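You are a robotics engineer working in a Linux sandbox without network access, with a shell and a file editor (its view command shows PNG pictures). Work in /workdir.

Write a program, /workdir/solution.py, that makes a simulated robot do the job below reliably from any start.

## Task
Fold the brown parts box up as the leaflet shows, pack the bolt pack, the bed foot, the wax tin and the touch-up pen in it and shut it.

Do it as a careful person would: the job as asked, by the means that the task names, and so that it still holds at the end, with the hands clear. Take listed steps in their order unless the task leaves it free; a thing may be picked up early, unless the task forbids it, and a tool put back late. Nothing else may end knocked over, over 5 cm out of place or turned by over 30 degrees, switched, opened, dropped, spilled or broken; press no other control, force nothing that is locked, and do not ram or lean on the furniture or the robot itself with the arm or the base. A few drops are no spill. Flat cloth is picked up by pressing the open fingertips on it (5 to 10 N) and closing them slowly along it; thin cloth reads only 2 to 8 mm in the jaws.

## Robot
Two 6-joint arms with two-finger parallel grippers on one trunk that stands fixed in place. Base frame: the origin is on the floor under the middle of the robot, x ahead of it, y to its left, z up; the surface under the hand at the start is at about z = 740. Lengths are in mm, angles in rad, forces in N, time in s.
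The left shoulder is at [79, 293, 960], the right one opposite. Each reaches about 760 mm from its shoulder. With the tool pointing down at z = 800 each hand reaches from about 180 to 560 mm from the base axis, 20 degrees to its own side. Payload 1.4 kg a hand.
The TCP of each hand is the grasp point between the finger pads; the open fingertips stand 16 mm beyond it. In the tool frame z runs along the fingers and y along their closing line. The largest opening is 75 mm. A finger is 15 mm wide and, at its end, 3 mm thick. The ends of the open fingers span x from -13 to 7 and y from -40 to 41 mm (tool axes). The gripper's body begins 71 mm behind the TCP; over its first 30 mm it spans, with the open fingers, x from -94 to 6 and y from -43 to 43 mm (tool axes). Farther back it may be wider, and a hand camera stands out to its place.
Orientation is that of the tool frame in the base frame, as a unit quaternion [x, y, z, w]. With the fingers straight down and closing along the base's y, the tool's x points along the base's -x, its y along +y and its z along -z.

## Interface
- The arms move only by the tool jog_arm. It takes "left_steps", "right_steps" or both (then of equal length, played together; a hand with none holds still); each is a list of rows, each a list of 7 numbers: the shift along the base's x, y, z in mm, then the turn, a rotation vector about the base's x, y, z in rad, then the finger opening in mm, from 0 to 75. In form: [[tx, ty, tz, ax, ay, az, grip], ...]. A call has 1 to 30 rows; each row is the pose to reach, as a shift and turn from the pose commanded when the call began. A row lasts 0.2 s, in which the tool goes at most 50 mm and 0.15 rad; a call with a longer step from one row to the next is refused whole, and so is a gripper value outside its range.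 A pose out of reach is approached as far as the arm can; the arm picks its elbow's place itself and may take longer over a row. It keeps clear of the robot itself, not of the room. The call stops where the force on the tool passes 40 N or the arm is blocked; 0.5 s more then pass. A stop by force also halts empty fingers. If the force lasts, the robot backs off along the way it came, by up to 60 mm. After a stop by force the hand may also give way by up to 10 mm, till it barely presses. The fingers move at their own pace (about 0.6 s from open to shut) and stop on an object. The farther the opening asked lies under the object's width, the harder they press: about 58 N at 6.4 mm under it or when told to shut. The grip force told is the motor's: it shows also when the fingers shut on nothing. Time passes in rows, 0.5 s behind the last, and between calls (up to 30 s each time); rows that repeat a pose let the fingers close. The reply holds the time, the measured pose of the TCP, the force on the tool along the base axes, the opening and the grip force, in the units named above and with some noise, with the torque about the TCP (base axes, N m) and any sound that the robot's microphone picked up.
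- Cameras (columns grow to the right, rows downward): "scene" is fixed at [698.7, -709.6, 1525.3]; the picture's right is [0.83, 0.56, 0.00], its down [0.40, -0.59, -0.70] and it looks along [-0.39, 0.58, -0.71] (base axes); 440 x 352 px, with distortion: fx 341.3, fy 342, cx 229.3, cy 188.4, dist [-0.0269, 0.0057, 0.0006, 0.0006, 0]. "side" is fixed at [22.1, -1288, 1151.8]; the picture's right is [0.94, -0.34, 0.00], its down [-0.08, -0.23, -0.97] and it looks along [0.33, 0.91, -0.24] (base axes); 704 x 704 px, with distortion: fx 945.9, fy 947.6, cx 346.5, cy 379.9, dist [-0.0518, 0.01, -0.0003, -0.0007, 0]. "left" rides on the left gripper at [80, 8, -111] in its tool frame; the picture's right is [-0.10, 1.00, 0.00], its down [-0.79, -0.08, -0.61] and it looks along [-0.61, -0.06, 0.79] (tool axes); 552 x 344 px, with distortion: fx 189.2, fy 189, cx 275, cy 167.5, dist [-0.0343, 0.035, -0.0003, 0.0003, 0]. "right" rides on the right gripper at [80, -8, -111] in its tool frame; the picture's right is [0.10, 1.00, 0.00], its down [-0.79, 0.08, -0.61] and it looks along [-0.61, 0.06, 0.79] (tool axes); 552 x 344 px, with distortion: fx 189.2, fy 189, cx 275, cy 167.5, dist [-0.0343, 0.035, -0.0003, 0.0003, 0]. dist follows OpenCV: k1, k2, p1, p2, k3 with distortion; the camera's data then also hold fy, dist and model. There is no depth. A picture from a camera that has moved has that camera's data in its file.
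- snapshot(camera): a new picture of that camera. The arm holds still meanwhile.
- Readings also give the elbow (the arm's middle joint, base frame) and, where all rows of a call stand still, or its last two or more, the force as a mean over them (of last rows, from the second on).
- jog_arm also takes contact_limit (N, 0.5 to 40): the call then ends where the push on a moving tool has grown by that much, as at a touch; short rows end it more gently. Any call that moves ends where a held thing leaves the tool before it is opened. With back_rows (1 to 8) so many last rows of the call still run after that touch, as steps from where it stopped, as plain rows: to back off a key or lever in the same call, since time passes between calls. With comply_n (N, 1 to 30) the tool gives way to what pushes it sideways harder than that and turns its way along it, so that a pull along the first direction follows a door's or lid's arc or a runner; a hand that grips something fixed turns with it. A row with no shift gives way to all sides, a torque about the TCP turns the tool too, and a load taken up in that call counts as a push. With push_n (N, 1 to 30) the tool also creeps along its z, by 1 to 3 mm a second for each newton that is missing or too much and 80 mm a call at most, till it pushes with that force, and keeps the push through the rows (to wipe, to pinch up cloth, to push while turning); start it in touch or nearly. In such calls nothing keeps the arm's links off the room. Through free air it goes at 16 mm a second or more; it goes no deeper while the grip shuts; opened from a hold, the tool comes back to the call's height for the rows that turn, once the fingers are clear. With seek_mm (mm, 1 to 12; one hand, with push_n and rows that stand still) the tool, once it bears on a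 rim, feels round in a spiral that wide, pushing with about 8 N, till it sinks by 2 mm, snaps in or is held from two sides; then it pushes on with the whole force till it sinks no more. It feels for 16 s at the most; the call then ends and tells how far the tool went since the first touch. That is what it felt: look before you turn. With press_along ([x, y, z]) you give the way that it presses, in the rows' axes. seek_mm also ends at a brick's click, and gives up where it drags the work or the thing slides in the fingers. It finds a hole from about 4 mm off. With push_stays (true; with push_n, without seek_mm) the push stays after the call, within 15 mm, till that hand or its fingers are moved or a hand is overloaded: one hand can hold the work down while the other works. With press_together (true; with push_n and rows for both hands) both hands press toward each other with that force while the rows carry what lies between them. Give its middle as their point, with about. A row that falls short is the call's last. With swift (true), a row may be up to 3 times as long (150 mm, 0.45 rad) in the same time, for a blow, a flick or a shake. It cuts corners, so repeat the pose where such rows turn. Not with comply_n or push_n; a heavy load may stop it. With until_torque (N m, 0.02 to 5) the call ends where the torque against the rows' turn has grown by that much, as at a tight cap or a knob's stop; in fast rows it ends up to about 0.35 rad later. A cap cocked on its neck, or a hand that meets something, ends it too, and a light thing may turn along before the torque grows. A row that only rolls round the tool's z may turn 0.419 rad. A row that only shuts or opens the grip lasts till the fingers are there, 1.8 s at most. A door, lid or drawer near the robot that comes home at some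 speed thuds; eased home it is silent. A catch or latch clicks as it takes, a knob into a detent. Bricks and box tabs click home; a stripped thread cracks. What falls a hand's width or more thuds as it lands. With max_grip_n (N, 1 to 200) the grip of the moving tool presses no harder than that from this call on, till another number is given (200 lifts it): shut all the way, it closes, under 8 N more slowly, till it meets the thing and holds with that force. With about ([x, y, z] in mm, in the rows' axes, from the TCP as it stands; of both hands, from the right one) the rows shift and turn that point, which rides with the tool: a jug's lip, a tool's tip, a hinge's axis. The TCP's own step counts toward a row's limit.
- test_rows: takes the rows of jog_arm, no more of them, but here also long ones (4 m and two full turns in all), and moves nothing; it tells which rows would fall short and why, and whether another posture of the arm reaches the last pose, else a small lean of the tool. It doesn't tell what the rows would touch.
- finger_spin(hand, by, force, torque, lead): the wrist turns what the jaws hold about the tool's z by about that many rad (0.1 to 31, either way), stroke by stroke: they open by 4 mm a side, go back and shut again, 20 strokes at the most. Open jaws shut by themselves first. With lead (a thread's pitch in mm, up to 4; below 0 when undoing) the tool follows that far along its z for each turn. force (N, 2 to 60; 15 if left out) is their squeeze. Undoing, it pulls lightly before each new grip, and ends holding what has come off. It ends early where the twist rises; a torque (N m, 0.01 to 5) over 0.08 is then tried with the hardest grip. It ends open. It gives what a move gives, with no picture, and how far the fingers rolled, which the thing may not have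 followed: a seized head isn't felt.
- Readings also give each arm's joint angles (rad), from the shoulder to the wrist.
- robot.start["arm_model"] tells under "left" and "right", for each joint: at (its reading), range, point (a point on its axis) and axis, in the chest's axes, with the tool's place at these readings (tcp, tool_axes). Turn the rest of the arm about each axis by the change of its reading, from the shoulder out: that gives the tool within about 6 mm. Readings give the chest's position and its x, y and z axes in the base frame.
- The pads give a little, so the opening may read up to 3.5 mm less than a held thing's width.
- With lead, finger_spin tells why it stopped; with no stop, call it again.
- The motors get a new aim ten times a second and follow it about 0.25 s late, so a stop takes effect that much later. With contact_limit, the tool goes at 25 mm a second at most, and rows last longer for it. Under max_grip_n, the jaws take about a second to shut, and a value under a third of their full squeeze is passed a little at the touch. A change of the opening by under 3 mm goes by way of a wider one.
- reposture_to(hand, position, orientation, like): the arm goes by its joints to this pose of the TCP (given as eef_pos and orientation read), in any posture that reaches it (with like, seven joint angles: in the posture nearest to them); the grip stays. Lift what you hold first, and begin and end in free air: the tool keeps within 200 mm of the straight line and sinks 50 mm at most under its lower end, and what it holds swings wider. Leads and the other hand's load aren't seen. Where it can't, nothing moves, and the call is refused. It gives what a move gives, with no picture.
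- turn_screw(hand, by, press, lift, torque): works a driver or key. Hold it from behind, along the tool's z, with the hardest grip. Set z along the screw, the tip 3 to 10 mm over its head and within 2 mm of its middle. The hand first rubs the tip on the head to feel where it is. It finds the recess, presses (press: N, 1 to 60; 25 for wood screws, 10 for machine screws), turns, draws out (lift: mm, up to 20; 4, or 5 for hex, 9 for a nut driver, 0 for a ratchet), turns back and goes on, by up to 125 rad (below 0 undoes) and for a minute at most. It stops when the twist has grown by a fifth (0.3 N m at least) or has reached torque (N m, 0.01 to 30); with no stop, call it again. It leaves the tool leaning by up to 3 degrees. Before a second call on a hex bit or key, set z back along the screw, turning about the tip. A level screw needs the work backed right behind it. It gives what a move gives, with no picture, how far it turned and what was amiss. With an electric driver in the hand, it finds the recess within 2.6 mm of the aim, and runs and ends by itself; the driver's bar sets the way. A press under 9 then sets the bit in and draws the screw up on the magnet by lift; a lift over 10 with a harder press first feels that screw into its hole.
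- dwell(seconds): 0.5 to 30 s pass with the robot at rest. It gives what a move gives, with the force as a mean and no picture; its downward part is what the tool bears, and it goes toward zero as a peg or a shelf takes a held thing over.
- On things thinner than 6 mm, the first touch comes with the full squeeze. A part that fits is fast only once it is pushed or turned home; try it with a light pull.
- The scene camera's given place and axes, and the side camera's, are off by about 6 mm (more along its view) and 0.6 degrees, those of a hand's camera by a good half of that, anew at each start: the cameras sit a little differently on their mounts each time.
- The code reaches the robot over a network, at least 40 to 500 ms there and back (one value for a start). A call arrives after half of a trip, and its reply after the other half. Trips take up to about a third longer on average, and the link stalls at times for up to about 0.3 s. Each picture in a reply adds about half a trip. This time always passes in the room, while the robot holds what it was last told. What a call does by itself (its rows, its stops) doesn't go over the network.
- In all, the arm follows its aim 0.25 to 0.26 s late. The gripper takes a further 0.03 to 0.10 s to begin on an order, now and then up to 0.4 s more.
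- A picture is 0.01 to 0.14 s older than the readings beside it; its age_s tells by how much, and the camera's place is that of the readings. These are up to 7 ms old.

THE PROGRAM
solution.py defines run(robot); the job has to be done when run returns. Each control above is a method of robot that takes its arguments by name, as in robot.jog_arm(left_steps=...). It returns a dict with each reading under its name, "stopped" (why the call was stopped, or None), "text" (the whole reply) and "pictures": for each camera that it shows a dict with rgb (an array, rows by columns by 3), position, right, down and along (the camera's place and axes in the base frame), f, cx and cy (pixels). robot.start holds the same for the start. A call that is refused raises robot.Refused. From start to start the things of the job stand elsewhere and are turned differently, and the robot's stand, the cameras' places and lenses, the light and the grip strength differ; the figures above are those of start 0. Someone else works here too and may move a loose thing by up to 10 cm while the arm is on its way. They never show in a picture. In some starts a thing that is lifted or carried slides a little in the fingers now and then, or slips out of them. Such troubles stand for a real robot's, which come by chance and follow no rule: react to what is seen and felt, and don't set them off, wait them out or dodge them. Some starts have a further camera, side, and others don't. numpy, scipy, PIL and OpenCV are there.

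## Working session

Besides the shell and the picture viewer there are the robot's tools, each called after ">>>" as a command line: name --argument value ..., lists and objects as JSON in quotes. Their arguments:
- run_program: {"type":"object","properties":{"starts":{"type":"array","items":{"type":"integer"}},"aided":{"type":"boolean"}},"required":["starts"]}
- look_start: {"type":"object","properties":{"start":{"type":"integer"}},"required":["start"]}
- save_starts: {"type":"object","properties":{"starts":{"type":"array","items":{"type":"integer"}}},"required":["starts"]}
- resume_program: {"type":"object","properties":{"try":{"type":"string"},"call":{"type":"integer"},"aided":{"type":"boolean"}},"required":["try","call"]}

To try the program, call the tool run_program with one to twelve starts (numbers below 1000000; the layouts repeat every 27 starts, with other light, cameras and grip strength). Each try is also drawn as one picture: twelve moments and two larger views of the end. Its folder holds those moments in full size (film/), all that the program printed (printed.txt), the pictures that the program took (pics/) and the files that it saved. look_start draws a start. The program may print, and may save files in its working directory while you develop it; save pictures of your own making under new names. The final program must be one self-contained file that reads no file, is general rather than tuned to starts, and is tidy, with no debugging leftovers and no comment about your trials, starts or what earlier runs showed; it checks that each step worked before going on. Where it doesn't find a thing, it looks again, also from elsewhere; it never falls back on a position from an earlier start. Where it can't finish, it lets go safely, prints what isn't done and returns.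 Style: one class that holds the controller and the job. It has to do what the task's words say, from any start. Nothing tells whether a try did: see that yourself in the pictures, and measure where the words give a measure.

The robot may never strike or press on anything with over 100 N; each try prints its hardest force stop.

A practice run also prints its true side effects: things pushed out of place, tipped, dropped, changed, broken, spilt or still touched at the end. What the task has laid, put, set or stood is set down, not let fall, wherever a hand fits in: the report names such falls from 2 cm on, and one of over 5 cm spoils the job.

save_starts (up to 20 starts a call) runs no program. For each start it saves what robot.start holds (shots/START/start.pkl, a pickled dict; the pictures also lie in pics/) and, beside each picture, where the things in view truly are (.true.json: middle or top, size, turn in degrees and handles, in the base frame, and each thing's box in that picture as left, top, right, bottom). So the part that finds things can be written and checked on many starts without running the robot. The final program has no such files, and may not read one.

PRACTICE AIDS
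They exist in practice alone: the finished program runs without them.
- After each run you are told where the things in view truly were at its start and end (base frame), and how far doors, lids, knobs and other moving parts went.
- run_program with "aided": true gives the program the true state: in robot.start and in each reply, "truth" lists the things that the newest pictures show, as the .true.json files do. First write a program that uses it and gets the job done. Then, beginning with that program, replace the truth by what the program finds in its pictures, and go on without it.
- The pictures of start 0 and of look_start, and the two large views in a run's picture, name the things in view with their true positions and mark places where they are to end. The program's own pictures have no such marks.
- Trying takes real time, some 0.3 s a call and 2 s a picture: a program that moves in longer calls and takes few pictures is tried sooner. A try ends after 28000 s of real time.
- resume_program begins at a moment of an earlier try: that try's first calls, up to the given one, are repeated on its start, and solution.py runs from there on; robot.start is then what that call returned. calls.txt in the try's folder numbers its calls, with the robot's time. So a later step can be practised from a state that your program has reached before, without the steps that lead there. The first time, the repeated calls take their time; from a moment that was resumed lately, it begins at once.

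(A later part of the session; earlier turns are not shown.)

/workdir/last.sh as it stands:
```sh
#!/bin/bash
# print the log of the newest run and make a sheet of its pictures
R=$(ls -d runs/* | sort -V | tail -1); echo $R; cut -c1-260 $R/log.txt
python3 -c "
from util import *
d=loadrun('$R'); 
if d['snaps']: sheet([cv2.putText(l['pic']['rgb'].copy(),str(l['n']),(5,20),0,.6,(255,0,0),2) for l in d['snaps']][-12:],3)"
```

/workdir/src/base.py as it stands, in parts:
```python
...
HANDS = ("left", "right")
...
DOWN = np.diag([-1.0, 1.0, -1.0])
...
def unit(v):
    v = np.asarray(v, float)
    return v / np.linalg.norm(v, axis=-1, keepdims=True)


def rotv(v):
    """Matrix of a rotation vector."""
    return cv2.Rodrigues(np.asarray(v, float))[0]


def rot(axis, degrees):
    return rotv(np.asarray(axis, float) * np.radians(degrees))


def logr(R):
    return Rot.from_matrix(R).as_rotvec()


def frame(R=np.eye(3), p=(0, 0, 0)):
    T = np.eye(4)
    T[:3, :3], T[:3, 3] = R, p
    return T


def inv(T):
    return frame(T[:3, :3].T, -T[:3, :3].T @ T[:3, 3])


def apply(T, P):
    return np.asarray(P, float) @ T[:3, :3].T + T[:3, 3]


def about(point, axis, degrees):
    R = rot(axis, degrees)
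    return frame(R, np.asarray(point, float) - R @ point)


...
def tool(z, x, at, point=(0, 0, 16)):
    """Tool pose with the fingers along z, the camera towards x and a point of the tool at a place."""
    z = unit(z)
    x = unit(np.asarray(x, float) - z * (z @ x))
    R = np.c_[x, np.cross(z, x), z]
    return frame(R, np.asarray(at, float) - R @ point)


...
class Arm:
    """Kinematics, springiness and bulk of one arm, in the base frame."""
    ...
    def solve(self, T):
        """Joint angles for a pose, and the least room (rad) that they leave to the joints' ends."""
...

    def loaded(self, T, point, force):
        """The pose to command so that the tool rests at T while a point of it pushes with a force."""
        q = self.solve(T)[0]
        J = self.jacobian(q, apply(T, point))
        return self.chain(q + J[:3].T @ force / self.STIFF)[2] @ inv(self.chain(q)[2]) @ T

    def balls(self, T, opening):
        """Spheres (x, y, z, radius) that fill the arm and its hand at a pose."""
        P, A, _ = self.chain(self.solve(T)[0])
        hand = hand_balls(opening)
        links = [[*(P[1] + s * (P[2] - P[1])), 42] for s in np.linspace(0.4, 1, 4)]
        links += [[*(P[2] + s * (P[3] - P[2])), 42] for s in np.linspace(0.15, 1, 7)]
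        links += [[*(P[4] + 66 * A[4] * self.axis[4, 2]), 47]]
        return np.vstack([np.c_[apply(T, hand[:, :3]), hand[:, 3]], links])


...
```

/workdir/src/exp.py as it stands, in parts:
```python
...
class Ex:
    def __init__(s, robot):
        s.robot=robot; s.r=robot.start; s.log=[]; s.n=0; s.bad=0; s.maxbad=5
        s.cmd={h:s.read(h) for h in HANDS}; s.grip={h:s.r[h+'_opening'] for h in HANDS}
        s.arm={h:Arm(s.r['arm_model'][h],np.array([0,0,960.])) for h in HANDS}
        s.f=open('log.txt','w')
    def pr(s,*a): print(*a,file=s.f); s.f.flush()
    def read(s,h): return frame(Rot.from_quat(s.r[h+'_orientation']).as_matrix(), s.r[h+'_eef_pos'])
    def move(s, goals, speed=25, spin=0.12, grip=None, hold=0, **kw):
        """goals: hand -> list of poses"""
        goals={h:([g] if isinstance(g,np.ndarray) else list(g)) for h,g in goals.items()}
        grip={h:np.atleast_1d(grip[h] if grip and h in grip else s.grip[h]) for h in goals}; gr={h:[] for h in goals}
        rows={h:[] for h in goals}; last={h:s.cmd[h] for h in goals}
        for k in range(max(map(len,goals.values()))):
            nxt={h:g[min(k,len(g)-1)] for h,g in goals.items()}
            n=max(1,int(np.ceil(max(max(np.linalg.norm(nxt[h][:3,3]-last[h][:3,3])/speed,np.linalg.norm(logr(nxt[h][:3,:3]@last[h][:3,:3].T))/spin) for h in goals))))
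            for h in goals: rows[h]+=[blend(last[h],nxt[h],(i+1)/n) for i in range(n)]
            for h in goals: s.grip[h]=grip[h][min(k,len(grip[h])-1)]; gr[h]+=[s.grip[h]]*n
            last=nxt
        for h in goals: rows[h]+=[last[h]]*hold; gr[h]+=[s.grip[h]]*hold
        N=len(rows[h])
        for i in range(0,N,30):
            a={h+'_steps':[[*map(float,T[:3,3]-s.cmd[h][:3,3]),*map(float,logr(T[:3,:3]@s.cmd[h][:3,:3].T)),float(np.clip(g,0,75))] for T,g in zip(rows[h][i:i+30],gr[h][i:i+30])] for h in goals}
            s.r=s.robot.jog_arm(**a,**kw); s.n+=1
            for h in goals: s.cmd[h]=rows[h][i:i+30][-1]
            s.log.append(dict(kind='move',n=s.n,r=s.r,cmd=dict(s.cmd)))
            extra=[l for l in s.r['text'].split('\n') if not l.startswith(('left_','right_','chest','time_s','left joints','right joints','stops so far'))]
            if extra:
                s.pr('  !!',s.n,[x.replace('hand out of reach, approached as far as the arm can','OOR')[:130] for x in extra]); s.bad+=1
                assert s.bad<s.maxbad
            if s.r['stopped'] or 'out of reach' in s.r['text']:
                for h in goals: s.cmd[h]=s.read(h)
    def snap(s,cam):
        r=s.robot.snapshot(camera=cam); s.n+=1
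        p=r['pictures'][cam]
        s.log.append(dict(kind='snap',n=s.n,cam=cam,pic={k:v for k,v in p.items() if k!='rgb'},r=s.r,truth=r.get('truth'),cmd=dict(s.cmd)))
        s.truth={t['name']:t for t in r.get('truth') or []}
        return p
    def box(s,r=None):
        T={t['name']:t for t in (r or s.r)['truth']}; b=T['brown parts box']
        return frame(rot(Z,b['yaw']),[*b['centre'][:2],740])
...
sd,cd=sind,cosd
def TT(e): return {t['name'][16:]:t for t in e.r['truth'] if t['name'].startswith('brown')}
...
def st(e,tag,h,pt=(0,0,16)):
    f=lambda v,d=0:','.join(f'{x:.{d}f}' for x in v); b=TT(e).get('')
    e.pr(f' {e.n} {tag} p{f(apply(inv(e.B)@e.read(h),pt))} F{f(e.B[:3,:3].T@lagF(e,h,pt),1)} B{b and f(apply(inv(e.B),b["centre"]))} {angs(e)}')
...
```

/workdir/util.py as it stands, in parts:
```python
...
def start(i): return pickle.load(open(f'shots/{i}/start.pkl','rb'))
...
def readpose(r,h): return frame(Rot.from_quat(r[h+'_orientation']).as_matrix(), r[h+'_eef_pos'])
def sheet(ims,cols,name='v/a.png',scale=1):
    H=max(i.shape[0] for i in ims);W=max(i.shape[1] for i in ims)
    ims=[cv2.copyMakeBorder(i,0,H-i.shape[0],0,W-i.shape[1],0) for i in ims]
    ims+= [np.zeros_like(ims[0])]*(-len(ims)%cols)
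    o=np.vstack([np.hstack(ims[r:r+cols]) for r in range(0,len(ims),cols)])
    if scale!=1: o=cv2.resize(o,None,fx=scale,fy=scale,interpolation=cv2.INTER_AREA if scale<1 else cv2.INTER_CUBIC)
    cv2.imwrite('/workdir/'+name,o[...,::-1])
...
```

```bash
cd /workdir
cat > src/box.py <<'EOF'


def mirrored(outline):
    return [(-x, y) for x, y in outline[::-1]]


def whole(half):
    return half + mirrored(half)


def blank_panels():
    """Each panel of the flat blank: the panel it hangs on, a point of its crease, the way it points, its outline.

    The origin is the middle of the base, x runs across the blank and y towards the lid.
    """
    panels = {
        "base": (None, (0, 0), Y, whole([(91.5, -96.5), (91.5, 96.7)])),
        "front": ("base", (0, -96.5), -Y, whole([(93, -147.4), (93, -96.5)])),
        "top": ("front", (0, -147.4), -Y, whole([(89.5, -154.3), (89.5, -147.4)])),
        "inner": ("top", (0, -154.3), -Y, whole([(86.5, -201.7), (89.5, -154.3)])),
        "back": ("base", (0, 96.7), Y, whole([(91.5, 96.7), (91.5, 147.6)])),
        "lid": ("back", (0, 147.6), Y, whole([(87, 147.6), (87, 330.7)])),
        "flap": ("lid", (0, 330.7), Y, whole([(82, 330.7), (71.5, 372.7)])),
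    }
    for s, mark in ((1, "+"), (-1, "-")):
        for name, parent, (x, y), way, outline in (
                ("side", "base", (91.5, 0), s * X, [(91.5, -93.2), (143, -93.2), (143, 93.2), (91.5, 93.2)]),
                ("front ear", "side" + mark, (118, -93.2), -Y,
                 [(95, -151.8), (132, -151.8), (141.5, -133), (141.5, -93.2), (95, -93.2)]),
                ("back ear", "side" + mark, (118, 93.2), Y,
                 [(95, 93.2), (141.5, 93.2), (141.5, 131), (132, 150.4), (95, 150.4)]),
                ("wing", "lid", (87, 240), s * X,
                 [(87, 153), (104, 161.5), (118, 177), (130.5, 199), (130.5, 307), (87, 323)])):
            panels[name + mark] = (parent, (s * x, y), way, outline if s > 0 else mirrored(outline))
    return {name: (parent, np.array([*point, 1.5]), way, np.array(outline, float))
            for name, (parent, point, way, outline) in panels.items()}


PANELS = blank_panels()


def fold(pose, angles):
    """For each panel, the map from its place in the flat blank to its place in the room."""
    maps = {None: pose}
    for name, (parent, point, way, _) in PANELS.items():
        angle = angles.get(name, 0)
        maps[name] = maps[parent] @ about(point, (way[1], -way[0], 0), angle) if angle else maps[parent]
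    return maps


def panel_gap(balls, T, name):
    """Clearance between spheres and a panel that lies at T."""
    p = apply(inv(T), balls[:, :3])
    a = PANELS[name][3]
    edge, d = np.roll(a, -1, 0) - a, p[:, None, :2] - a
    along = np.clip((d * edge).sum(2) / (edge * edge).sum(1), 0, 1)
    aside = np.linalg.norm(d - along[..., None] * edge, axis=2).min(1)
    inside = (edge[:, 0] * d[..., 1] > edge[:, 1] * d[..., 0]).all(1)
    return np.hypot(np.where(inside, 0, aside), p[:, 2] - 1.5) - 1.5 - balls[:, 3]


def stand_gap(balls):
    """Clearance between spheres and the robot's own stand."""
    q = balls[:, [0, 2]] - (156, 864)
    return np.min(np.linalg.norm(np.maximum(q, 0), axis=1) + np.minimum(q.max(1), 0) - balls[:, 3])
EOF
sed -i 's/np.linspace(0.4, 1, 4)\]/np.linspace(0.6, 1, 3)]/' src/base.py
cat >> src/exp.py <<'EOF'
NAMES={'front wall':'front','wall top':'top','inner wall':'inner','back wall':'back','lid':'lid','lid flap':'flap'}
for _w,_m in (('left','-'),('right','+')): NAMES.update({_w+' side':'side'+_m,_w+' front ear':'front ear'+_m,_w+' back ear':'back ear'+_m,_w+' lid wing':'wing'+_m})
def tang(e):
    if not hasattr(e,'ang'): e.ang={}
    e.ang.update({NAMES[n]:t['now'] for n,t in TT(e).items() if n in NAMES}); return e.ang
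def pinch(name,s,r,phi,cam=1):
    """tool pose in flat coordinates: tip r from the crease, s along it; phi>0: pointing along +u; cam=1: camera towards +u"""
    _,p,v,_=PANELS[name]; u=np.cross(v,Z)
    return tool(-v*cd(phi)+u*sd(phi),cam*(u*cd(phi)+v*sd(phi)),p+s*u+r*v)
def report(A,T,g=10):
    b=A.balls(T,g); return round(A.solve(T)[1],2),round((b[:,2]-b[:,3]).min()-740),round(stand_gap(b))
EOF
cat >> util.py <<'EOF'
exec(open('/workdir/src/box.py').read()); exec(open('/workdir/src/exp.py').read())
ARM={h:Arm(start(7)['arm_model'][h],np.array([0,0,960.])) for h in HANDS}
np.set_printoptions(suppress=True,precision=2,linewidth=200,legacy='1.25')
EOF
cat > mk.sh <<'EOF'
#!/bin/bash
cat src/base.py src/box.py src/exp.py "$@" > solution.py
EOF
chmod +x mk.sh; python3 -c "
from util import *
B=frame(rot(Z,-15),[439,-158,740])
for phi in (-30,-45,-55):
  print(phi,[(a,)+report(ARM['left'],fold(B,{'side-':a})['side-']@pinch('side-',0,22,phi,-1)) for a in (30,53,90,120,135,150,160)])
  print(phi,[(a,)+report(ARM['left'],fold(B,{'side-':a})['side-']@pinch('side-',0,22,phi,1)) for a in (30,53,90,120,135,150,160)])
"
```

```text
-30 [(30, 0.16, -11, 14), (53, -0.0, 12, 64), (90, -0.07, 21, 152), (120, -0.02, 14, 60), (135, -0.52, 7, 53), (150, -0.99, -11, 43), (160, -1.26, -25, 36)]
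-30 [(30, 0.47, 4, -23), (53, 1.03, 13, 66), (90, 0.68, 22, 144), (120, -0.5, 15, 66), (135, -1.06, 10, 57), (150, -1.58, 4, 46), (160, -1.88, -8, 37)]
-45 [(30, 0.18, -26, 28), (53, 0.04, -9, 76), (90, -0.1, 5, 148), (120, -0.07, -6, 105), (135, -0.09, -15, 48), (150, -0.54, -26, 40), (160, -0.81, -42, 33)]
-45 [(30, 0.22, 3, -7), (53, 0.83, 12, 62), (90, 0.89, 20, 152), (120, -0.07, 14, 64), (135, -0.62, 9, 57), (150, -1.16, 3, 47), (160, -1.48, -12, 39)]
-55 [(30, 0.15, -37, 41), (53, 0.03, -26, 86), (90, -0.16, -14, 140), (120, -0.19, -23, 113), (135, -0.14, -30, 85), (150, -0.18, -37, 37), (160, -0.46, -54, 31)]
-55 [(30, 0.1, -10, 9), (53, 0.65, -1, 61), (90, 0.74, 4, 157), (120, 0.26, 1, 105), (135, -0.27, -4, 55), (150, -0.79, -10, 47), (160, -1.14, -16, 40)]
```

```bash
cd /workdir && python3 -c "
from util import *
def rng_(x,y,z,phi,r=22):
    B=frame(p=[x+91.5,y,740+z]); ok=[]
    for a in range(0,181,5):
        ro,t,s=report(ARM['left'],fold(B,{'side-':a})['side-']@pinch('side-',0,r,-phi,1))
        if ro>.08 and t>-2 and s>5: ok.append(a)
    return f'{min(ok):3d}-{max(ok):3d}' if ok else '   -   '
for z in (0,60,140):
 for phi in (25,50,70):
  print('z',z,'phi',phi)
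  for y in (150,50,-50): print('  y',y,*[f'{x}:'+rng_(x,y,z,phi) for x in (240,280,320,360,400,440,480,520,560)])
"
```

```text
z 0 phi 25
  y 150 240: 80-145 280: 65-140 320: 55-135 360: 45-125 400: 40-120 440: 35-115 480: 30-110 520: 30-100 560: 25- 90
  y 50 240: 80-145 280: 60-140 320: 50-135 360: 40-125 400: 35-120 440: 30-110 480: 25-105 520: 25- 95 560: 25- 85
  y -50 240: 80-145 280: 60-135 320: 50-130 360: 40-120 400: 35-110 440: 25-100 480: 25- 95 520: 25- 85 560: 25- 75
z 0 phi 50
  y 150 240: 85-145 280: 75-145 320: 60-140 360: 50-135 400: 45-125 440: 40-120 480: 35-115 520: 35-105 560: 35- 95
  y 50 240: 80-145 280: 60-145 320: 55-145 360: 50-140 400: 45-135 440: 40-125 480: 35-115 520: 35-105 560: 35- 95
  y -50 240: 80-145 280: 60-145 320: 50-145 360: 45-145 400: 35-130 440: 35-120 480: 35-110 520: 35-100 560: 35- 90
z 0 phi 70
  y 150 240:   -    280:   -    320:   -    360:   -    400:   -    440:   -    480:   -    520:   -    560:   -   
  y 50 240:   -    280:   -    320:   -    360:   -    400:   -    440:   -    480:   -    520:   -    560:   -   
  y -50 240:   -    280:   -    320:   -    360:   -    400:   -    440:   -    480:   -    520:   -    560:   -   
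z 60 phi 25
  y 150 240: 65-140 280: 60-135 320: 50-130 360: 45-120 400: 30-115 440: 30-110 480: 25-105 520: 20-100 560: 20- 90
  y 50 240: 65-140 280: 50-135 320: 35-130 360: 30-120 400: 25-115 440: 20-110 480: 20-100 520: 15- 90 560: 15- 85
  y -50 240: 65-140 280: 50-135 320: 35-125 360: 30-115 400: 25-110 440: 15-100 480: 10- 90 520:  5- 80 560:  5- 75
z 60 phi 50
  y 150 240: 75-150 280: 70-140 320: 60-135 360: 50-130 400: 35-120 440: 30-115 480: 25-110 520: 25-100 560: 20- 95
  y 50 240: 70-160 280: 60-150 320: 45-145 360: 40-135 400: 35-130 440: 30-120 480: 25-115 520: 20-105 560: 15- 95
  y -50 240: 70-170 280: 50-160 320: 35-155 360: 30-145 400: 25-130 440: 25-120 480: 20-110 520: 15-100 560: 10- 90
z 60 phi 70
  y 150 240: 75-155 280: 60-145 320: 50-140 360: 35-130 400: 30-125 440: 25-120 480: 20-110 520: 15-105 560: 10- 95
  y 50 240: 85-155 280: 65-160 320: 55-160 360: 50-155 400: 40-150 440: 35-140 480: 30-130 520: 20-115 560: 15-105
  y -50 240: 70-170 280: 60-175 320: 50-175 360: 45-165 400: 40-160 440: 30-160 480: 25-140 520: 15-120 560:  5-105
z 140 phi 25
  y 150 240: 40-125 280: 40-120 320: 40-115 360: 35-110 400: 25-105 440: 20-100 480: 15- 95 520: 15- 90 560: 10- 85
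  y 50 240: 20-130 280: 20-125 320: 15-120 360: 15-115 400: 15-105 440: 15-100 480: 10- 95 520: 10- 85 560:  5- 80
  y -50 240: 20-130 280: 20-125 320: 10-115 360: 10-110 400: 10-100 440:  5- 90 480:  5- 85 520:  0- 75 560:  0- 70
z 140 phi 50
  y 150 240: 55-135 280: 55-130 320: 45-125 360: 40-120 400: 30-110 440: 20-105 480: 15-100 520: 15- 95 560: 10- 90
  y 50 240: 50-150 280: 45-145 320: 40-135 360: 25-130 400: 20-125 440: 20-115 480: 15-110 520: 10-100 560: 10- 90
  y -50 240: 25-165 280: 20-160 320: 20-150 360: 20-140 400: 15-125 440: 15-115 480: 10-105 520:  5- 95 560:  0- 85
z 140 phi 70
  y 150 240: 60-135 280: 50-130 320: 45-125 360: 30-120 400: 20-115 440: 15-110 480: 15-105 520: 10- 95 560:  5- 90
  y 50 240: 70-155 280: 60-160 320: 45-160 360: 30-150 400: 25-145 440: 20-135 480: 15-125 520: 10-115 560:  5-100
  y -50 240: 35-175 280: 35-180 320: 30-175 360: 25-165 400: 25-160 440: 15-160 480: 10-135 520:  5-115 560:  0-100
```

```bash
cd /workdir && python3 - <<'EOF'
s=open('src/base.py').read()
s=s.replace('''def loaded(self, T, point, force):
        """The pose to command so that the tool rests at T while a point of it pushes with a force."""''','''def loaded(self, T, point, force, moment=(0, 0, 0)):
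        """The pose to command so that the tool rests at T while a point of it pushes (N) and twists (N mm)."""''')
s=s.replace("J[:3].T @ force / self.STIFF","J.T @ np.r_[force, moment] / self.STIFF")
open('src/base.py','w').write(s)
s=open('src/exp.py').read()
s=s.replace("""        s.arm={h:Arm(s.r['arm_model'][h]""","""        if 'RESUME' in globals():
            import glob
            d=pickle.load(open(glob.glob(f'/workdir/runs/{RESUME[0]:03d}_*')[0]+'/log.pkl','rb')); s.r['arm_model']=d['start']['arm_model']; s.n=RESUME[1]
            s.log=[l for l in d['log'] if l['n']<=s.n and l['kind']=='move']; s.cmd=dict(s.log[-1]['cmd']); s.grip=dict(s.log[-1].get('grip',s.grip))
        s.arm={h:Arm(s.r['arm_model'][h]""")
s=s.replace("r=s.r,cmd=dict(s.cmd)))\n            extra","r=s.r,cmd=dict(s.cmd),grip=dict(s.grip)))\n            extra")
open('src/exp.py','w').write(s)
EOF
cat > e9.py <<'EOF'
RESUME=(20,32)
def main(e):
    h='left'; A=e.arm; B=e.B=e.box(); n='side-'
    e.move({'right':[e.read('right'),frame(p=[0,0,60])@e.read('right'),frame(DOWN,[400,-450,900])]},speed=15)
    G=lambda a,r=20,B_=None:fold(B if B_ is None else B_,{n:a})[n]@pinch(n,0,r,-50,1)
    e.move({h:[G(53,100),G(53,70)]},grip={h:30}); e.move({h:G(53)},speed=10); st(e,'at',h); e.snap(h)
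    e.move({h:G(53)},grip={h:0},hold=2); st(e,'shut',h); e.pr(e.r['left_opening'],e.r['left_grip_force'])
    B=frame(p=[435,-100,740]); e.move({h:G(53)},speed=10); e.B=B=e.box(); st(e,'moved',h); e.pr(B[:3,3],TT(e)['']['yaw'])
    now=53
    for a in (90,90,110,110,125,140,140):
        u=B[:3,1]
        e.move({h:[A[h].loaded(G(x),[0,0,16],-3*Z*min(1,(x-now)/15),u*350*min(1,(x-now)/30)) for x in np.linspace(now,a,8)]},speed=10,spin=.08); st(e,f'bend{a}',h); m=tang(e)[n]
        e.pr('   torque',e.r['left_wrist_torque'],e.r['left_opening'],'hand angle',round(np.degrees(np.arctan2(*(B[:3,:3].T@e.read(h)[:3,1])[[0,2]]))))
        if a==140: e.snap(h); e.snap('side')
        now=.64*(m-9.5)
        e.move({h:[G(x) for x in np.linspace(a,now,5)]},speed=15); e.move({h:G(now)},grip={h:30},hold=1); st(e,'free',h); now=tang(e)[n]
        e.move({h:G(now)},hold=25); st(e,'5s',h); e.B=B=e.box()
        e.move({h:G(now)},grip={h:0},hold=2)
EOF
./mk.sh e9.py
```

```text
(no output)
```

>>> resume_program --try "020_start7" --call 32 --aided true

```text
start 7: the program ran to its end; ended at 190 s after 45 calls; force stops 0; side effects: parts box left side is still touched; picture: runs/021_start7/film.png
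truly, at the start (base frame, mm): brown parts box middle [510.0, -180.0, 741.0], turned -12.0 degrees; bolt pack middle [777.0, -364.0, 751.0], turned 168.0 degrees; brown parts box inside top [511.0, -179.0, 743.0], turned -12.0 degrees; bed foot middle [554.0, -534.0, 751.0], turned -45.0 degrees; wax tin middle [598.0, 286.0, 750.0], turned 89.0 degrees; touch-up pen middle [492.0, 261.0, 749.0], turned 84.0 degrees; brown parts box left lid wing middle [458.0, 80.0, 741.0], turned to 0.0 degrees (shut 90.0, open 0.0); brown parts box left back ear middle [422.0, -36.0, 741.0], turned to 0.0 degrees (shut 90.0, open 0.0); brown parts box lid middle [562.0, 53.0, 741.0], turned to 0.0 degrees (shut 90.0, open 0.0); brown parts box left side middle [396.0, -155.0, 741.0], turned to 0.0 degrees (shut 90.0, open 0.0); brown parts box back wall middle [537.0, -61.0, 741.0], turned to -0.0 degrees (shut 90.0, open 0.0); brown parts box lid flap middle [586.0, 163.0, 741.0], turned to 0.0 degrees (shut 90.0, open 0.0); brown parts box left front ear middle [369.0, -275.0, 741.0], turned to -0.0 degrees (shut 90.0, open 0.0); brown parts box inner wall middle [471.0, -356.0, 741.0], turned to 0.0 degrees (shut 90.0, open 0.0); brown parts box wall top middle [478.0, -328.0, 741.0], turned to -0.0 degrees (shut 90.0, open 0.0); brown parts box right lid wing middle [667.0, 33.0, 741.0], turned to 0.0 degrees (shut 90.0, open 0.0)
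truly, at the end (base frame, mm): brown parts box middle [466.0, -138.0, 742.0], turned 0.0 degrees; bolt pack middle [777.0, -364.0, 751.0], turned 168.0 degrees; brown parts box inside top [466.0, -136.0, 744.0], turned 0.0 degrees; bed foot middle [554.0, -534.0, 751.0], turned -45.0 degrees; wax tin middle [598.0, 286.0, 750.0], turned 89.0 degrees; touch-up pen middle [490.0, 270.0, 749.0], turned 88.0 degrees; brown parts box left side middle [369.0, -139.0, 768.0], turned to 76.9 degrees (shut 90.0, open 0.0); brown parts box left back ear middle [367.0, -17.0, 768.0], turned to -1.4 degrees (shut 90.0, open 0.0); brown parts box back wall middle [465.0, -16.0, 742.0], turned to -0.0 degrees (shut 90.0, open 0.0); brown parts box left front ear middle [369.0, -261.0, 768.0], turned to -1.4 degrees (shut 90.0, open 0.0); brown parts box front wall middle [467.0, -260.0, 742.0], turned to 0.3 degrees (shut 90.0, open 0.0); brown parts box wall top middle [467.0, -289.0, 742.0], turned to 0.0 degrees (shut 90.0, open 0.0); brown parts box right side middle [583.0, -137.0, 742.0], turned to 1.3 degrees (shut 90.0, open 0.0); brown parts box left lid wing middle [357.0, 104.0, 743.0], turned to 0.0 degrees (shut 90.0, open 0.0); brown parts box inner wall middle [467.0, -317.0, 743.0], turned to 0.0 degrees (shut 90.0, open 0.0); brown parts box right back ear middle [582.0, -15.0, 742.0], turned to 1.3 degrees (shut 90.0, open 0.0)
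truly, parts that move: brown parts box left lid wing turns from 90 (shut) to 0 (open) degrees: 0 at the start, 0 to 0 on the way, 0 at the end; brown parts box left back ear turns from 90 (shut) to 0 (open) degrees: 0 at the start, -8.2 to 0.2 on the way, -1.4 at the end; brown parts box lid turns from 90 (shut) to 0 (open) degrees: 0 at the start, -0.1 to 0.2 on the way, -0 at the end; brown parts box left side turns from 90 (shut) to 0 (open) degrees: 0 at the start, 0 to 138.6 on the way, 76.9 at the end; brown parts box back wall turns from 90 (shut) to 0 (open) degrees: -0 at the start, -0.9 to 0.1 on the way, -0 at the end; brown parts box lid flap turns from 90 (shut) to 0 (open) degrees: 0 at the start, 0 to 0 on the way, 0 at the end; brown parts box left front ear turns from 90 (shut) to 0 (open) degrees: -0 at the start, -8.2 to -0 on the way, -1.4 at the end; brown parts box inner wall turns from 90 (shut) to 0 (open) degrees: 0 at the start, 0 to 0 on the way, 0 at the end
```

```bash
cd /workdir && ./last.sh
```

```text
runs/021_start7
 35 at p-107,2,16 F3.0,-2.8,-2.9 B0,0,2 ls=53
 37 shut p-103,1,20 F2.4,-2.7,-2.8 B-1,-0,2 ls=53
2.0 52.1
 38 moved p-104,2,19 F-2.1,2.9,2.5 B0,-0,2 ls=52
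[ 436. -109.  740.] -2.0
 39 bend90 p-95,0,20 F-0.8,0.9,-2.4 B0,-2,2 ls=90
   torque [-0.29, -0.21, 0.0] 2.0 hand angle 90
 41 free p-103,-1,19 F-0.6,0.6,0.4 B3,-3,2 ls=52
 42 5s p-104,-1,16 F-1.1,1.7,1.6 B3,-3,2 ls=52
 44 bend90 p-97,2,18 F-0.8,1.1,-2.0 B-2,-2,2 ls=91
   torque [-0.38, -0.2, 0.1] 2.1 hand angle 91
 46 free p-102,1,17 F-0.9,0.8,0.9 B2,-1,2 ls=52
 47 5s p-103,0,17 F-0.9,0.8,0.9 B2,-1,2 ls=52
 49 bend110 p-91,2,17 F-0.5,0.9,-2.0 B-1,-2,2 ls=111
   torque [-0.27, -0.2, -0.03] 2.2 hand angle 111
 51 free p-100,1,18 F-0.8,1.0,1.4 B2,-1,2 ls=58
 52 5s p-102,1,18 F0.2,-0.6,-0.4 B2,-1,2 ls=58
 54 bend110 p-90,2,18 F-0.6,0.8,-2.3 B0,-3,2 ls=111
   torque [-0.26, -0.17, -0.04] 1.9 hand angle 111
 56 free p-98,1,19 F-0.9,0.6,0.9 B4,-2,2 ls=60
 57 5s p-101,1,18 F-0.1,-0.1,-0.0 B4,-2,2 ls=60
 59 bend125 p-85,2,17 F-0.7,0.8,-2.3 B1,-5,2 ls=126
   torque [-0.32, -0.26, 0.03] 1.9 hand angle 126
 61 free p-95,0,19 F-1.0,1.2,1.6 B5,-4,2 ls=67
 62 5s p-98,1,19 F-0.5,0.4,0.6 B5,-4,2 ls=67
 64 bend140 p-68,-8,26 F-2.8,3.1,-3.6 B3,-10,1 lbe=-7 lfe=-7 ls=139
   torque [-0.09, -0.38, -0.06] 2.2 hand angle 136
 68 free p-94,0,19 F-0.5,0.8,1.2 B6,-5,2 ls=76
 69 5s p-97,1,17 F-0.8,1.6,2.1 B6,-5,2 ls=76
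 71 bend140 p-65,-10,28 F-3.5,3.9,-3.8 B8,-14,2 ls=135
   torque [0.5, -0.78, -0.38] 2.0 hand angle 133
 75 free p-92,-0,18 F-1.7,2.6,3.2 B6,-7,1 ls=77
 76 5s p-95,1,16 F-1.3,2.3,2.8 B6,-7,1 ls=77
```

```bash
cd /workdir
python3 -c "
from util import *
def camT(c): return frame(Rot.from_matrix(np.array([c['right'],c['down'],c['along']]).T).as_matrix(),c['position'])
for i in (0,1,2,3,17):
  s=start(i)
  for h in HANDS:
    c=s['pictures'][h];M=inv(readpose(s,h))@camT(c); print(i,h,M[:3,3],M[:3,2],c['f'],c['cx'],c['cy'],c['rgb'].shape,s[h+'_opening'])
sheet([start(i)['pictures'][h]['rgb'][110:] for i,h in ((1,'left'),(3,'right'),(17,'left'),(12,'right'))],2,scale=1.5)"
```

```text
0 left [  80.89    7.78 -110.83] [-0.61 -0.06  0.79] 189.2 275.0 167.5 (344, 552, 3) 74.9
0 right [  80.42   -7.29 -111.13] [-0.61  0.06  0.79] 189.2 275.0 167.5 (344, 552, 3) 75.0
1 left [  79.83    7.82 -110.95] [-0.61 -0.06  0.79] 189.2 275.0 167.5 (344, 552, 3) 75.0
1 right [  80.15   -8.3  -111.04] [-0.61  0.06  0.79] 189.2 275.0 167.5 (344, 552, 3) 74.9
2 left [  81.15    7.88 -110.96] [-0.61 -0.06  0.79] 189.2 275.0 167.5 (344, 552, 3) 75.2
2 right [  80.64   -7.1  -111.07] [-0.61  0.06  0.79] 189.2 275.0 167.5 (344, 552, 3) 75.1
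3 left [  80.58    7.24 -111.17] [-0.61 -0.06  0.79] 189.2 275.0 167.5 (344, 552, 3) 75.0
3 right [  80.95   -7.6  -110.84] [-0.61  0.06  0.79] 189.2 275.0 167.5 (344, 552, 3) 74.8
17 left [  81.08    7.93 -111.07] [-0.61 -0.06  0.79] 189.2 275.0 167.5 (344, 552, 3) 75.1
17 right [  80.67   -7.16 -110.75] [-0.61  0.06  0.79] 189.2 275.0 167.5 (344, 552, 3) 75.0
```

View /workdir/v/a.png

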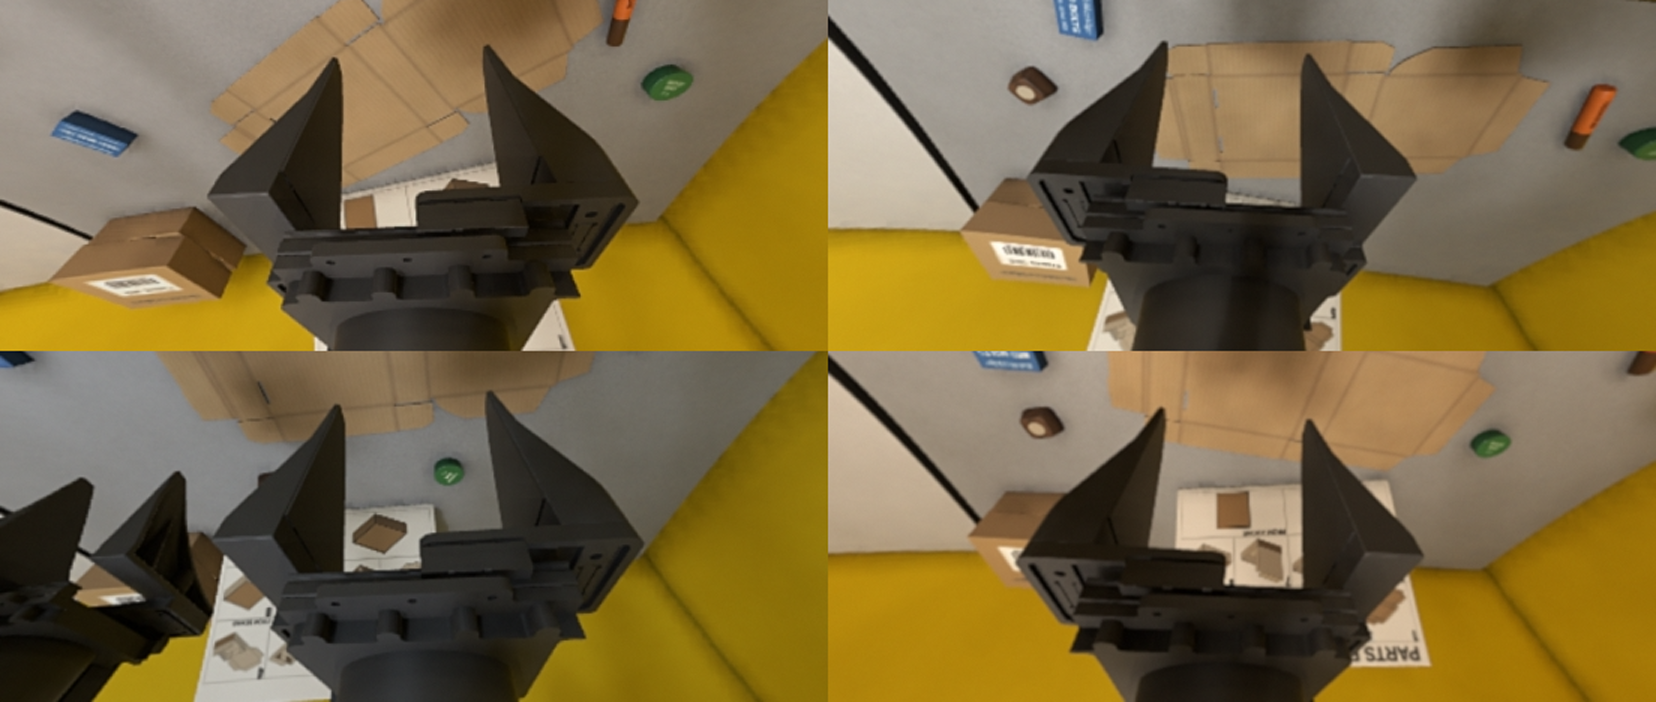

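```bash
cd /workdir && cat > src/view.py <<'EOF'


def nudged(T, step):
    """T moved in its own frame by a turn (degrees) and a shift (mm)."""
    return T @ frame(rotv(np.radians(step[:3])), step[3:6])


def along_line(corners, step):
    """Points spread over a chain of edges, and the direction of the edge at each."""
    points, ways = [], []
    for a, b in zip(corners, corners[1:]):
        count = int(round(np.linalg.norm(b - a) / step))
        points += [a + (b - a) * (i + 0.5) / count for i in range(count)]
        ways += [unit(b - a)] * count
    return np.reshape(points, (-1, 3)), np.reshape(ways, (-1, 3))


class View:
    """A picture together with its camera."""

    def __init__(self, picture):
        self.rgb = cv2.GaussianBlur(np.asarray(picture["rgb"], np.float32), (0, 0), 0.7)
        self.log = np.log(self.rgb + 6)
        axes = np.array([picture["right"], picture["down"], picture["along"]]).T
        self.pose = frame(Rot.from_matrix(axes).as_matrix(), picture["position"])
        self.focal = np.array([picture["f"], picture.get("fy", picture["f"])])
        self.centre = np.array([picture["cx"], picture["cy"]])
        self.dist = np.array(picture.get("dist", [0] * 5), float)

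    def project(self, points, pose=None):
        p = apply(inv(self.pose if pose is None else pose), points)
        depth = np.maximum(p[..., 2], 1e-3)
        x, y = np.clip(p[..., 0] / depth, -5, 5), np.clip(p[..., 1] / depth, -5, 5)
        k1, k2, p1, p2, k3 = self.dist
        r = x * x + y * y
        radial = 1 + r * (k1 + r * (k2 + r * k3))
        return self.centre + self.focal * np.stack([x * radial + 2 * p1 * x * y + p2 * (r + 2 * x * x),
                                                    y * radial + p1 * (r + 2 * y * y) + 2 * p2 * x * y], -1)

    def rays(self, pixels):
        flat = (np.reshape(pixels, (-1, 1, 2)) - self.centre) / self.focal
        flat = cv2.undistortPoints(flat, np.eye(3), self.dist)[:, 0]
        return np.c_[flat, np.ones(len(flat))] @ self.pose[:3, :3].T

    def on_level(self, pixels, z):
        """Where the rays of these pixels meet a level plane."""
        rays = self.rays(pixels)
        return self.pose[:3, 3] + rays * (z - self.pose[2, 3]) / np.minimum(rays[:, 2:], -1e-3)

    def shows(self, pixels, margin=3):
        return ((pixels >= margin) & (pixels < np.array(self.rgb.shape[1::-1]) - 1 - margin)).all(-1)

    @staticmethod
    def sample(image, pixels):
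        pixels = np.clip(pixels, -1e3, 1e4).astype(np.float32)
        return cv2.remap(image, pixels[..., 0], pixels[..., 1], cv2.INTER_LINEAR, borderMode=cv2.BORDER_REPLICATE)

    def across(self, points, ways, inner, reach, pose=None):
        """Lines of pixels across edges, from the side of the inner points outwards: pixels, normals, offsets."""
        pixels = self.project(points, pose)
        normals = unit(self.project(points + ways, pose) - pixels + 1e-9)[:, ::-1] * (1, -1)
        normals *= np.where(((self.project(inner, pose) - pixels) * normals).sum(1) > 0, -1, 1)[:, None]
        offsets = np.arange(-reach, reach + 0.01, 0.25)
        return pixels[:, None] + offsets[:, None] * normals[:, None], normals, offsets
EOF
sed -i "s#exec(open('/workdir/src/exp.py').read())#exec(open('/workdir/src/view.py').read()); exec(open('/workdir/src/exp.py').read())#" util.py; sed -i 's#src/box.py#src/box.py src/view.py#' mk.sh
cat > cal3.py <<'EOF'
from util import *
ZO=np.array([16,6,-6,-18,-30,-44,-57.]);ZB=np.array([16,6,-5,-16,-28,-40.])
shape=np.r_[3,5,7,10,15,22,25, -8,-16,-25,-34,-45,-62, 16.]
def outline(shape,g):
    P=[];D=[];I=[]
    for s in (1,-1):
        zo=ZO.copy();zb=ZB.copy();zo[0]=zb[0]=shape[-1]
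        c=np.array([(6,s*(g/2+t),z) for t,z in zip(shape[:7],zo)][::-1]+[(6,s*g/2,shape[-1])]+[(x,s*g/2,z) for x,z in zip(shape[7:13],zb)])
        for k,(a,b) in enumerate(zip(c,c[1:])):
            for f in ((.4,.5,.6) if k==6 else (.2,.5,.8)):
                p=a+f*(b-a);P.append(p);D.append(unit(b-a));I.append(p+([0,-s,0] if k<6 else [0,0,-1] if k==6 else [0,s,0]))
    return np.array(P),np.array(D),np.array(I)
data=[]
Ms={h:[] for h in HANDS}
for i in range(27):
    s=start(i)
    for h in HANDS:
        v=View(s['pictures'][h]); Ms[h].append(inv(readpose(s,h))@v.pose); data.append([v,h,s[h+'_opening'],np.zeros(6)])
M0={h:frame(Rot.from_matrix(np.array(Ms[h])[:,:3,:3]).mean().as_matrix(),np.mean(Ms[h],0)[:3,3]) for h in HANDS}
for h in HANDS: print(h,M0[h][:3,3],logr(M0[h][:3,:3]).round(4).tolist(),np.std(Ms[h],0)[:3,3])
for L in (10,6,4,3,3,3,3,3):
    obs=[]
    for d in data:
        v,h,g,x=d;P,D,I=outline(shape,g)
        px,n,off=v.across(P,D,I,L+1,nudged(M0[h],x)); pr=v.sample(v.rgb,px).mean(2); e=pr[:,8:]-pr[:,:-8];k=e.argmax(1);i=np.arange(len(k))
        ok=(e[i,k]>14)&(k>0)&(k<e.shape[1]-1);t=px[i,k+4]
        f=lambda x,P=P:((v.project(P,nudged(M0[h],x))-t)*n).sum(1)[ok]
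        w=np.ones(ok.sum())
        for it in range(3):
            d[3]=least_squares(lambda x:np.r_[f(x)*w,x/[.35,.35,.35,2.5,2.5,2.5]*.5],d[3]).x; w=1/np.sqrt(1+(f(d[3])/max(.4,L/8))**2)
        obs.append((ok,t,n,w))
    def F(sh):
        P=outline(sh,75)[0]
        return np.concatenate([((d[0].project(P,nudged(M0[d[1]],d[3]-m))-t)*n).sum(1)[ok]*w for d,(ok,t,n,w) in zip(data,obs)])
    m=np.mean([d[3] for d in data],0)
    r=least_squares(F,shape);shape=r.x; print(L,shape.round(1),np.median(abs(r.fun)).round(2),m)
    for d in data: d[3]=d[3]-m
print(np.std([d[3] for d in data],0),[o[0].sum() for o in obs])
ims=[]
for v,h,g,x in data[2:8]:
    im=cv2.resize(v.rgb.astype(np.uint8),None,fx=2,fy=2)
    for u in v.project(outline(shape,g)[0],nudged(M0[h],x)): cv2.circle(im,tuple((u*2+.5).round().astype(int)),1,(0,255,0),-1)
    ims.append(im[250:520,270:840])
sheet(ims,3)
EOF
python3 cal3.py
```

```text
left [  80.44    7.86 -110.88] [-0.4962, -0.5474, 1.6013] [0.69 0.4  0.47]
right [  80.42   -7.79 -110.94] [-0.5334, -0.4837, 1.4152] [0.36 0.46 0.15]
10 [  3.2   4.9   6.7  10.5  15.7  21.8  25.7  -4.4 -12.3 -20.1 -27.1 -34.7 -43.8  14.4] 0.61 [ 0.49  0.13  0.05  0.25 -0.24  3.59]
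6 [  3.1   4.9   6.7  10.5  15.7  21.7  25.8  -3.3 -12.2 -20.5 -27.3 -34.7 -44.5  15.3] 0.62 [-0.23  0.07  0.08  0.43 -0.27 -0.28]
4 [  3.1   4.9   6.7  10.4  15.7  21.6  25.9  -3.1 -12.1 -20.5 -27.3 -34.6 -44.5  15.4] 0.61 [-0.08  0.05  0.1   0.51 -0.18  0.14]
3 [  3.1   4.9   6.7  10.4  15.8  21.6  26.2  -3.1 -12.  -20.5 -27.2 -34.6 -44.4  15.4] 0.59 [-0.05  0.05  0.11  0.51 -0.12  0.17]
3 [  3.    4.9   6.7  10.4  15.8  21.6  26.3  -3.1 -12.  -20.5 -27.2 -34.5 -44.4  15.4] 0.59 [-0.04  0.05  0.11  0.5  -0.09  0.13]
3 [  3.    4.9   6.7  10.4  15.8  21.6  26.4  -3.1 -12.  -20.5 -27.2 -34.5 -44.4  15.4] 0.59 [-0.05  0.04  0.1   0.52 -0.11  0.13]
3 [  3.    4.9   6.7  10.4  15.8  21.5  26.5  -3.1 -11.9 -20.5 -27.1 -34.5 -44.4  15.4] 0.6 [-0.05  0.04  0.11  0.52 -0.12  0.14]
3 [  3.    4.9   6.7  10.4  15.8  21.5  26.5  -3.1 -11.9 -20.5 -27.2 -34.5 -44.4  15.4] 0.59 [-0.06  0.04  0.1   0.53 -0.14  0.14]
[0.18 0.18 0.2  1.8  2.23 3.66] [71, 77, 76, 75, 75, 76, 76, 76, 75, 76, 74, 76, 74, 77, 75, 76, 75, 76, 74, 76, 75, 71, 75, 74, 75, 77, 77, 76, 75, 77, 76, 77, 76, 76, 74, 74, 75, 76, 75, 76, 75, 75, 75, 77, 76, 77, 76, 76, 75, 69, 76, 76, 73, 71]
```

View /workdir/v/a.png

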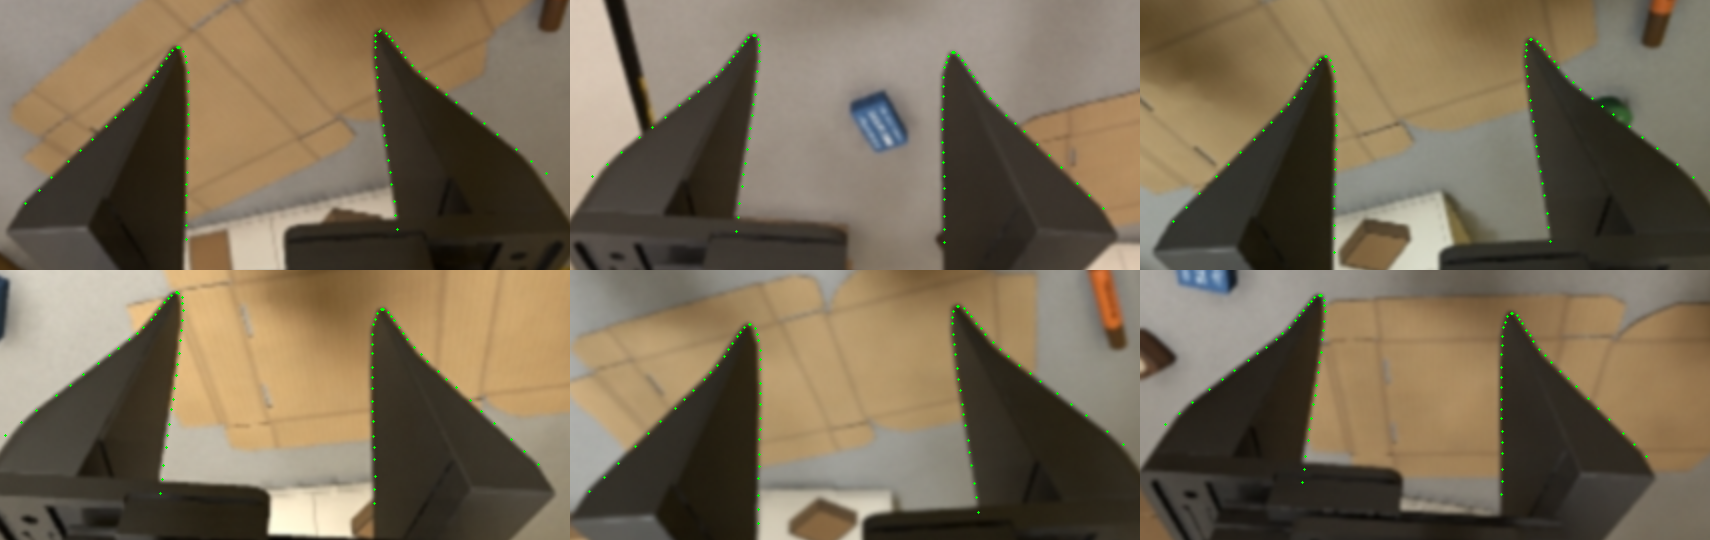

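```bash
cd /workdir && python3 - <<'EOF'
s=open('cal3.py').read()
s=s.replace("ZO=np.array([16,6,-6,-18,-30,-44,-57.]);ZB=np.array([16,6,-5,-16,-28,-40.])","ZO=np.array([16,6,-6,-16,-28,-40,-52.]);ZB=np.array([16,8,-2,-12,-22,-32.])")
s=s.replace("shape=np.r_[3,5,7,10,15,22,25, -8,-16,-25,-34,-45,-62, 16.]","shape=np.tile(np.r_[3,5,7,10,15,20,24, -4,-11,-18,-25,-31,-38, 15.5],2)")
s=s.replace("def outline(shape,g):","def outline(sh,g):").replace("        zo=ZO.copy()","        shape=sh[:14] if s>0 else sh[14:]\n        zo=ZO.copy()")
s=s.replace("print(L,shape.round(1),np.median(abs(r.fun)).round(2),m)","pass")
s=s.replace("print(np.std([d[3] for d in data],0),[o[0].sum() for o in obs])","print(shape.reshape(2,-1),np.median(abs(r.fun)),m,np.std([d[3] for d in data],0),[np.mean([d[3] for d in data[k::2]],0) for k in (0,1)])")
open('cal3.py','w').write(s)
EOF
python3 cal3.py
```

```text
left [  80.44    7.86 -110.88] [-0.4962, -0.5474, 1.6013] [0.69 0.4  0.47]
right [  80.42   -7.79 -110.94] [-0.5334, -0.4837, 1.4152] [0.36 0.46 0.15]
[[  2.3    4.31   6.17   9.09  14.4   19.42  24.26  -6.11 -13.66 -21.38 -27.85 -33.65 -40.61  16.22]
 [  3.76   5.47   7.28  10.18  15.41  20.35  25.11   7.58  -7.   -15.2  -21.89 -28.03 -34.62  15.02]] 0.17873452580753407 [-0.02  0.01  0.03  0.   -0.07  0.11] [0.17 0.14 0.2  1.79 2.25 3.59] [array([ 0.03, -0.09, -0.06, -0.05, -0.03,  0.34]), array([-0.03,  0.09,  0.06,  0.05,  0.03, -0.34])]
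```

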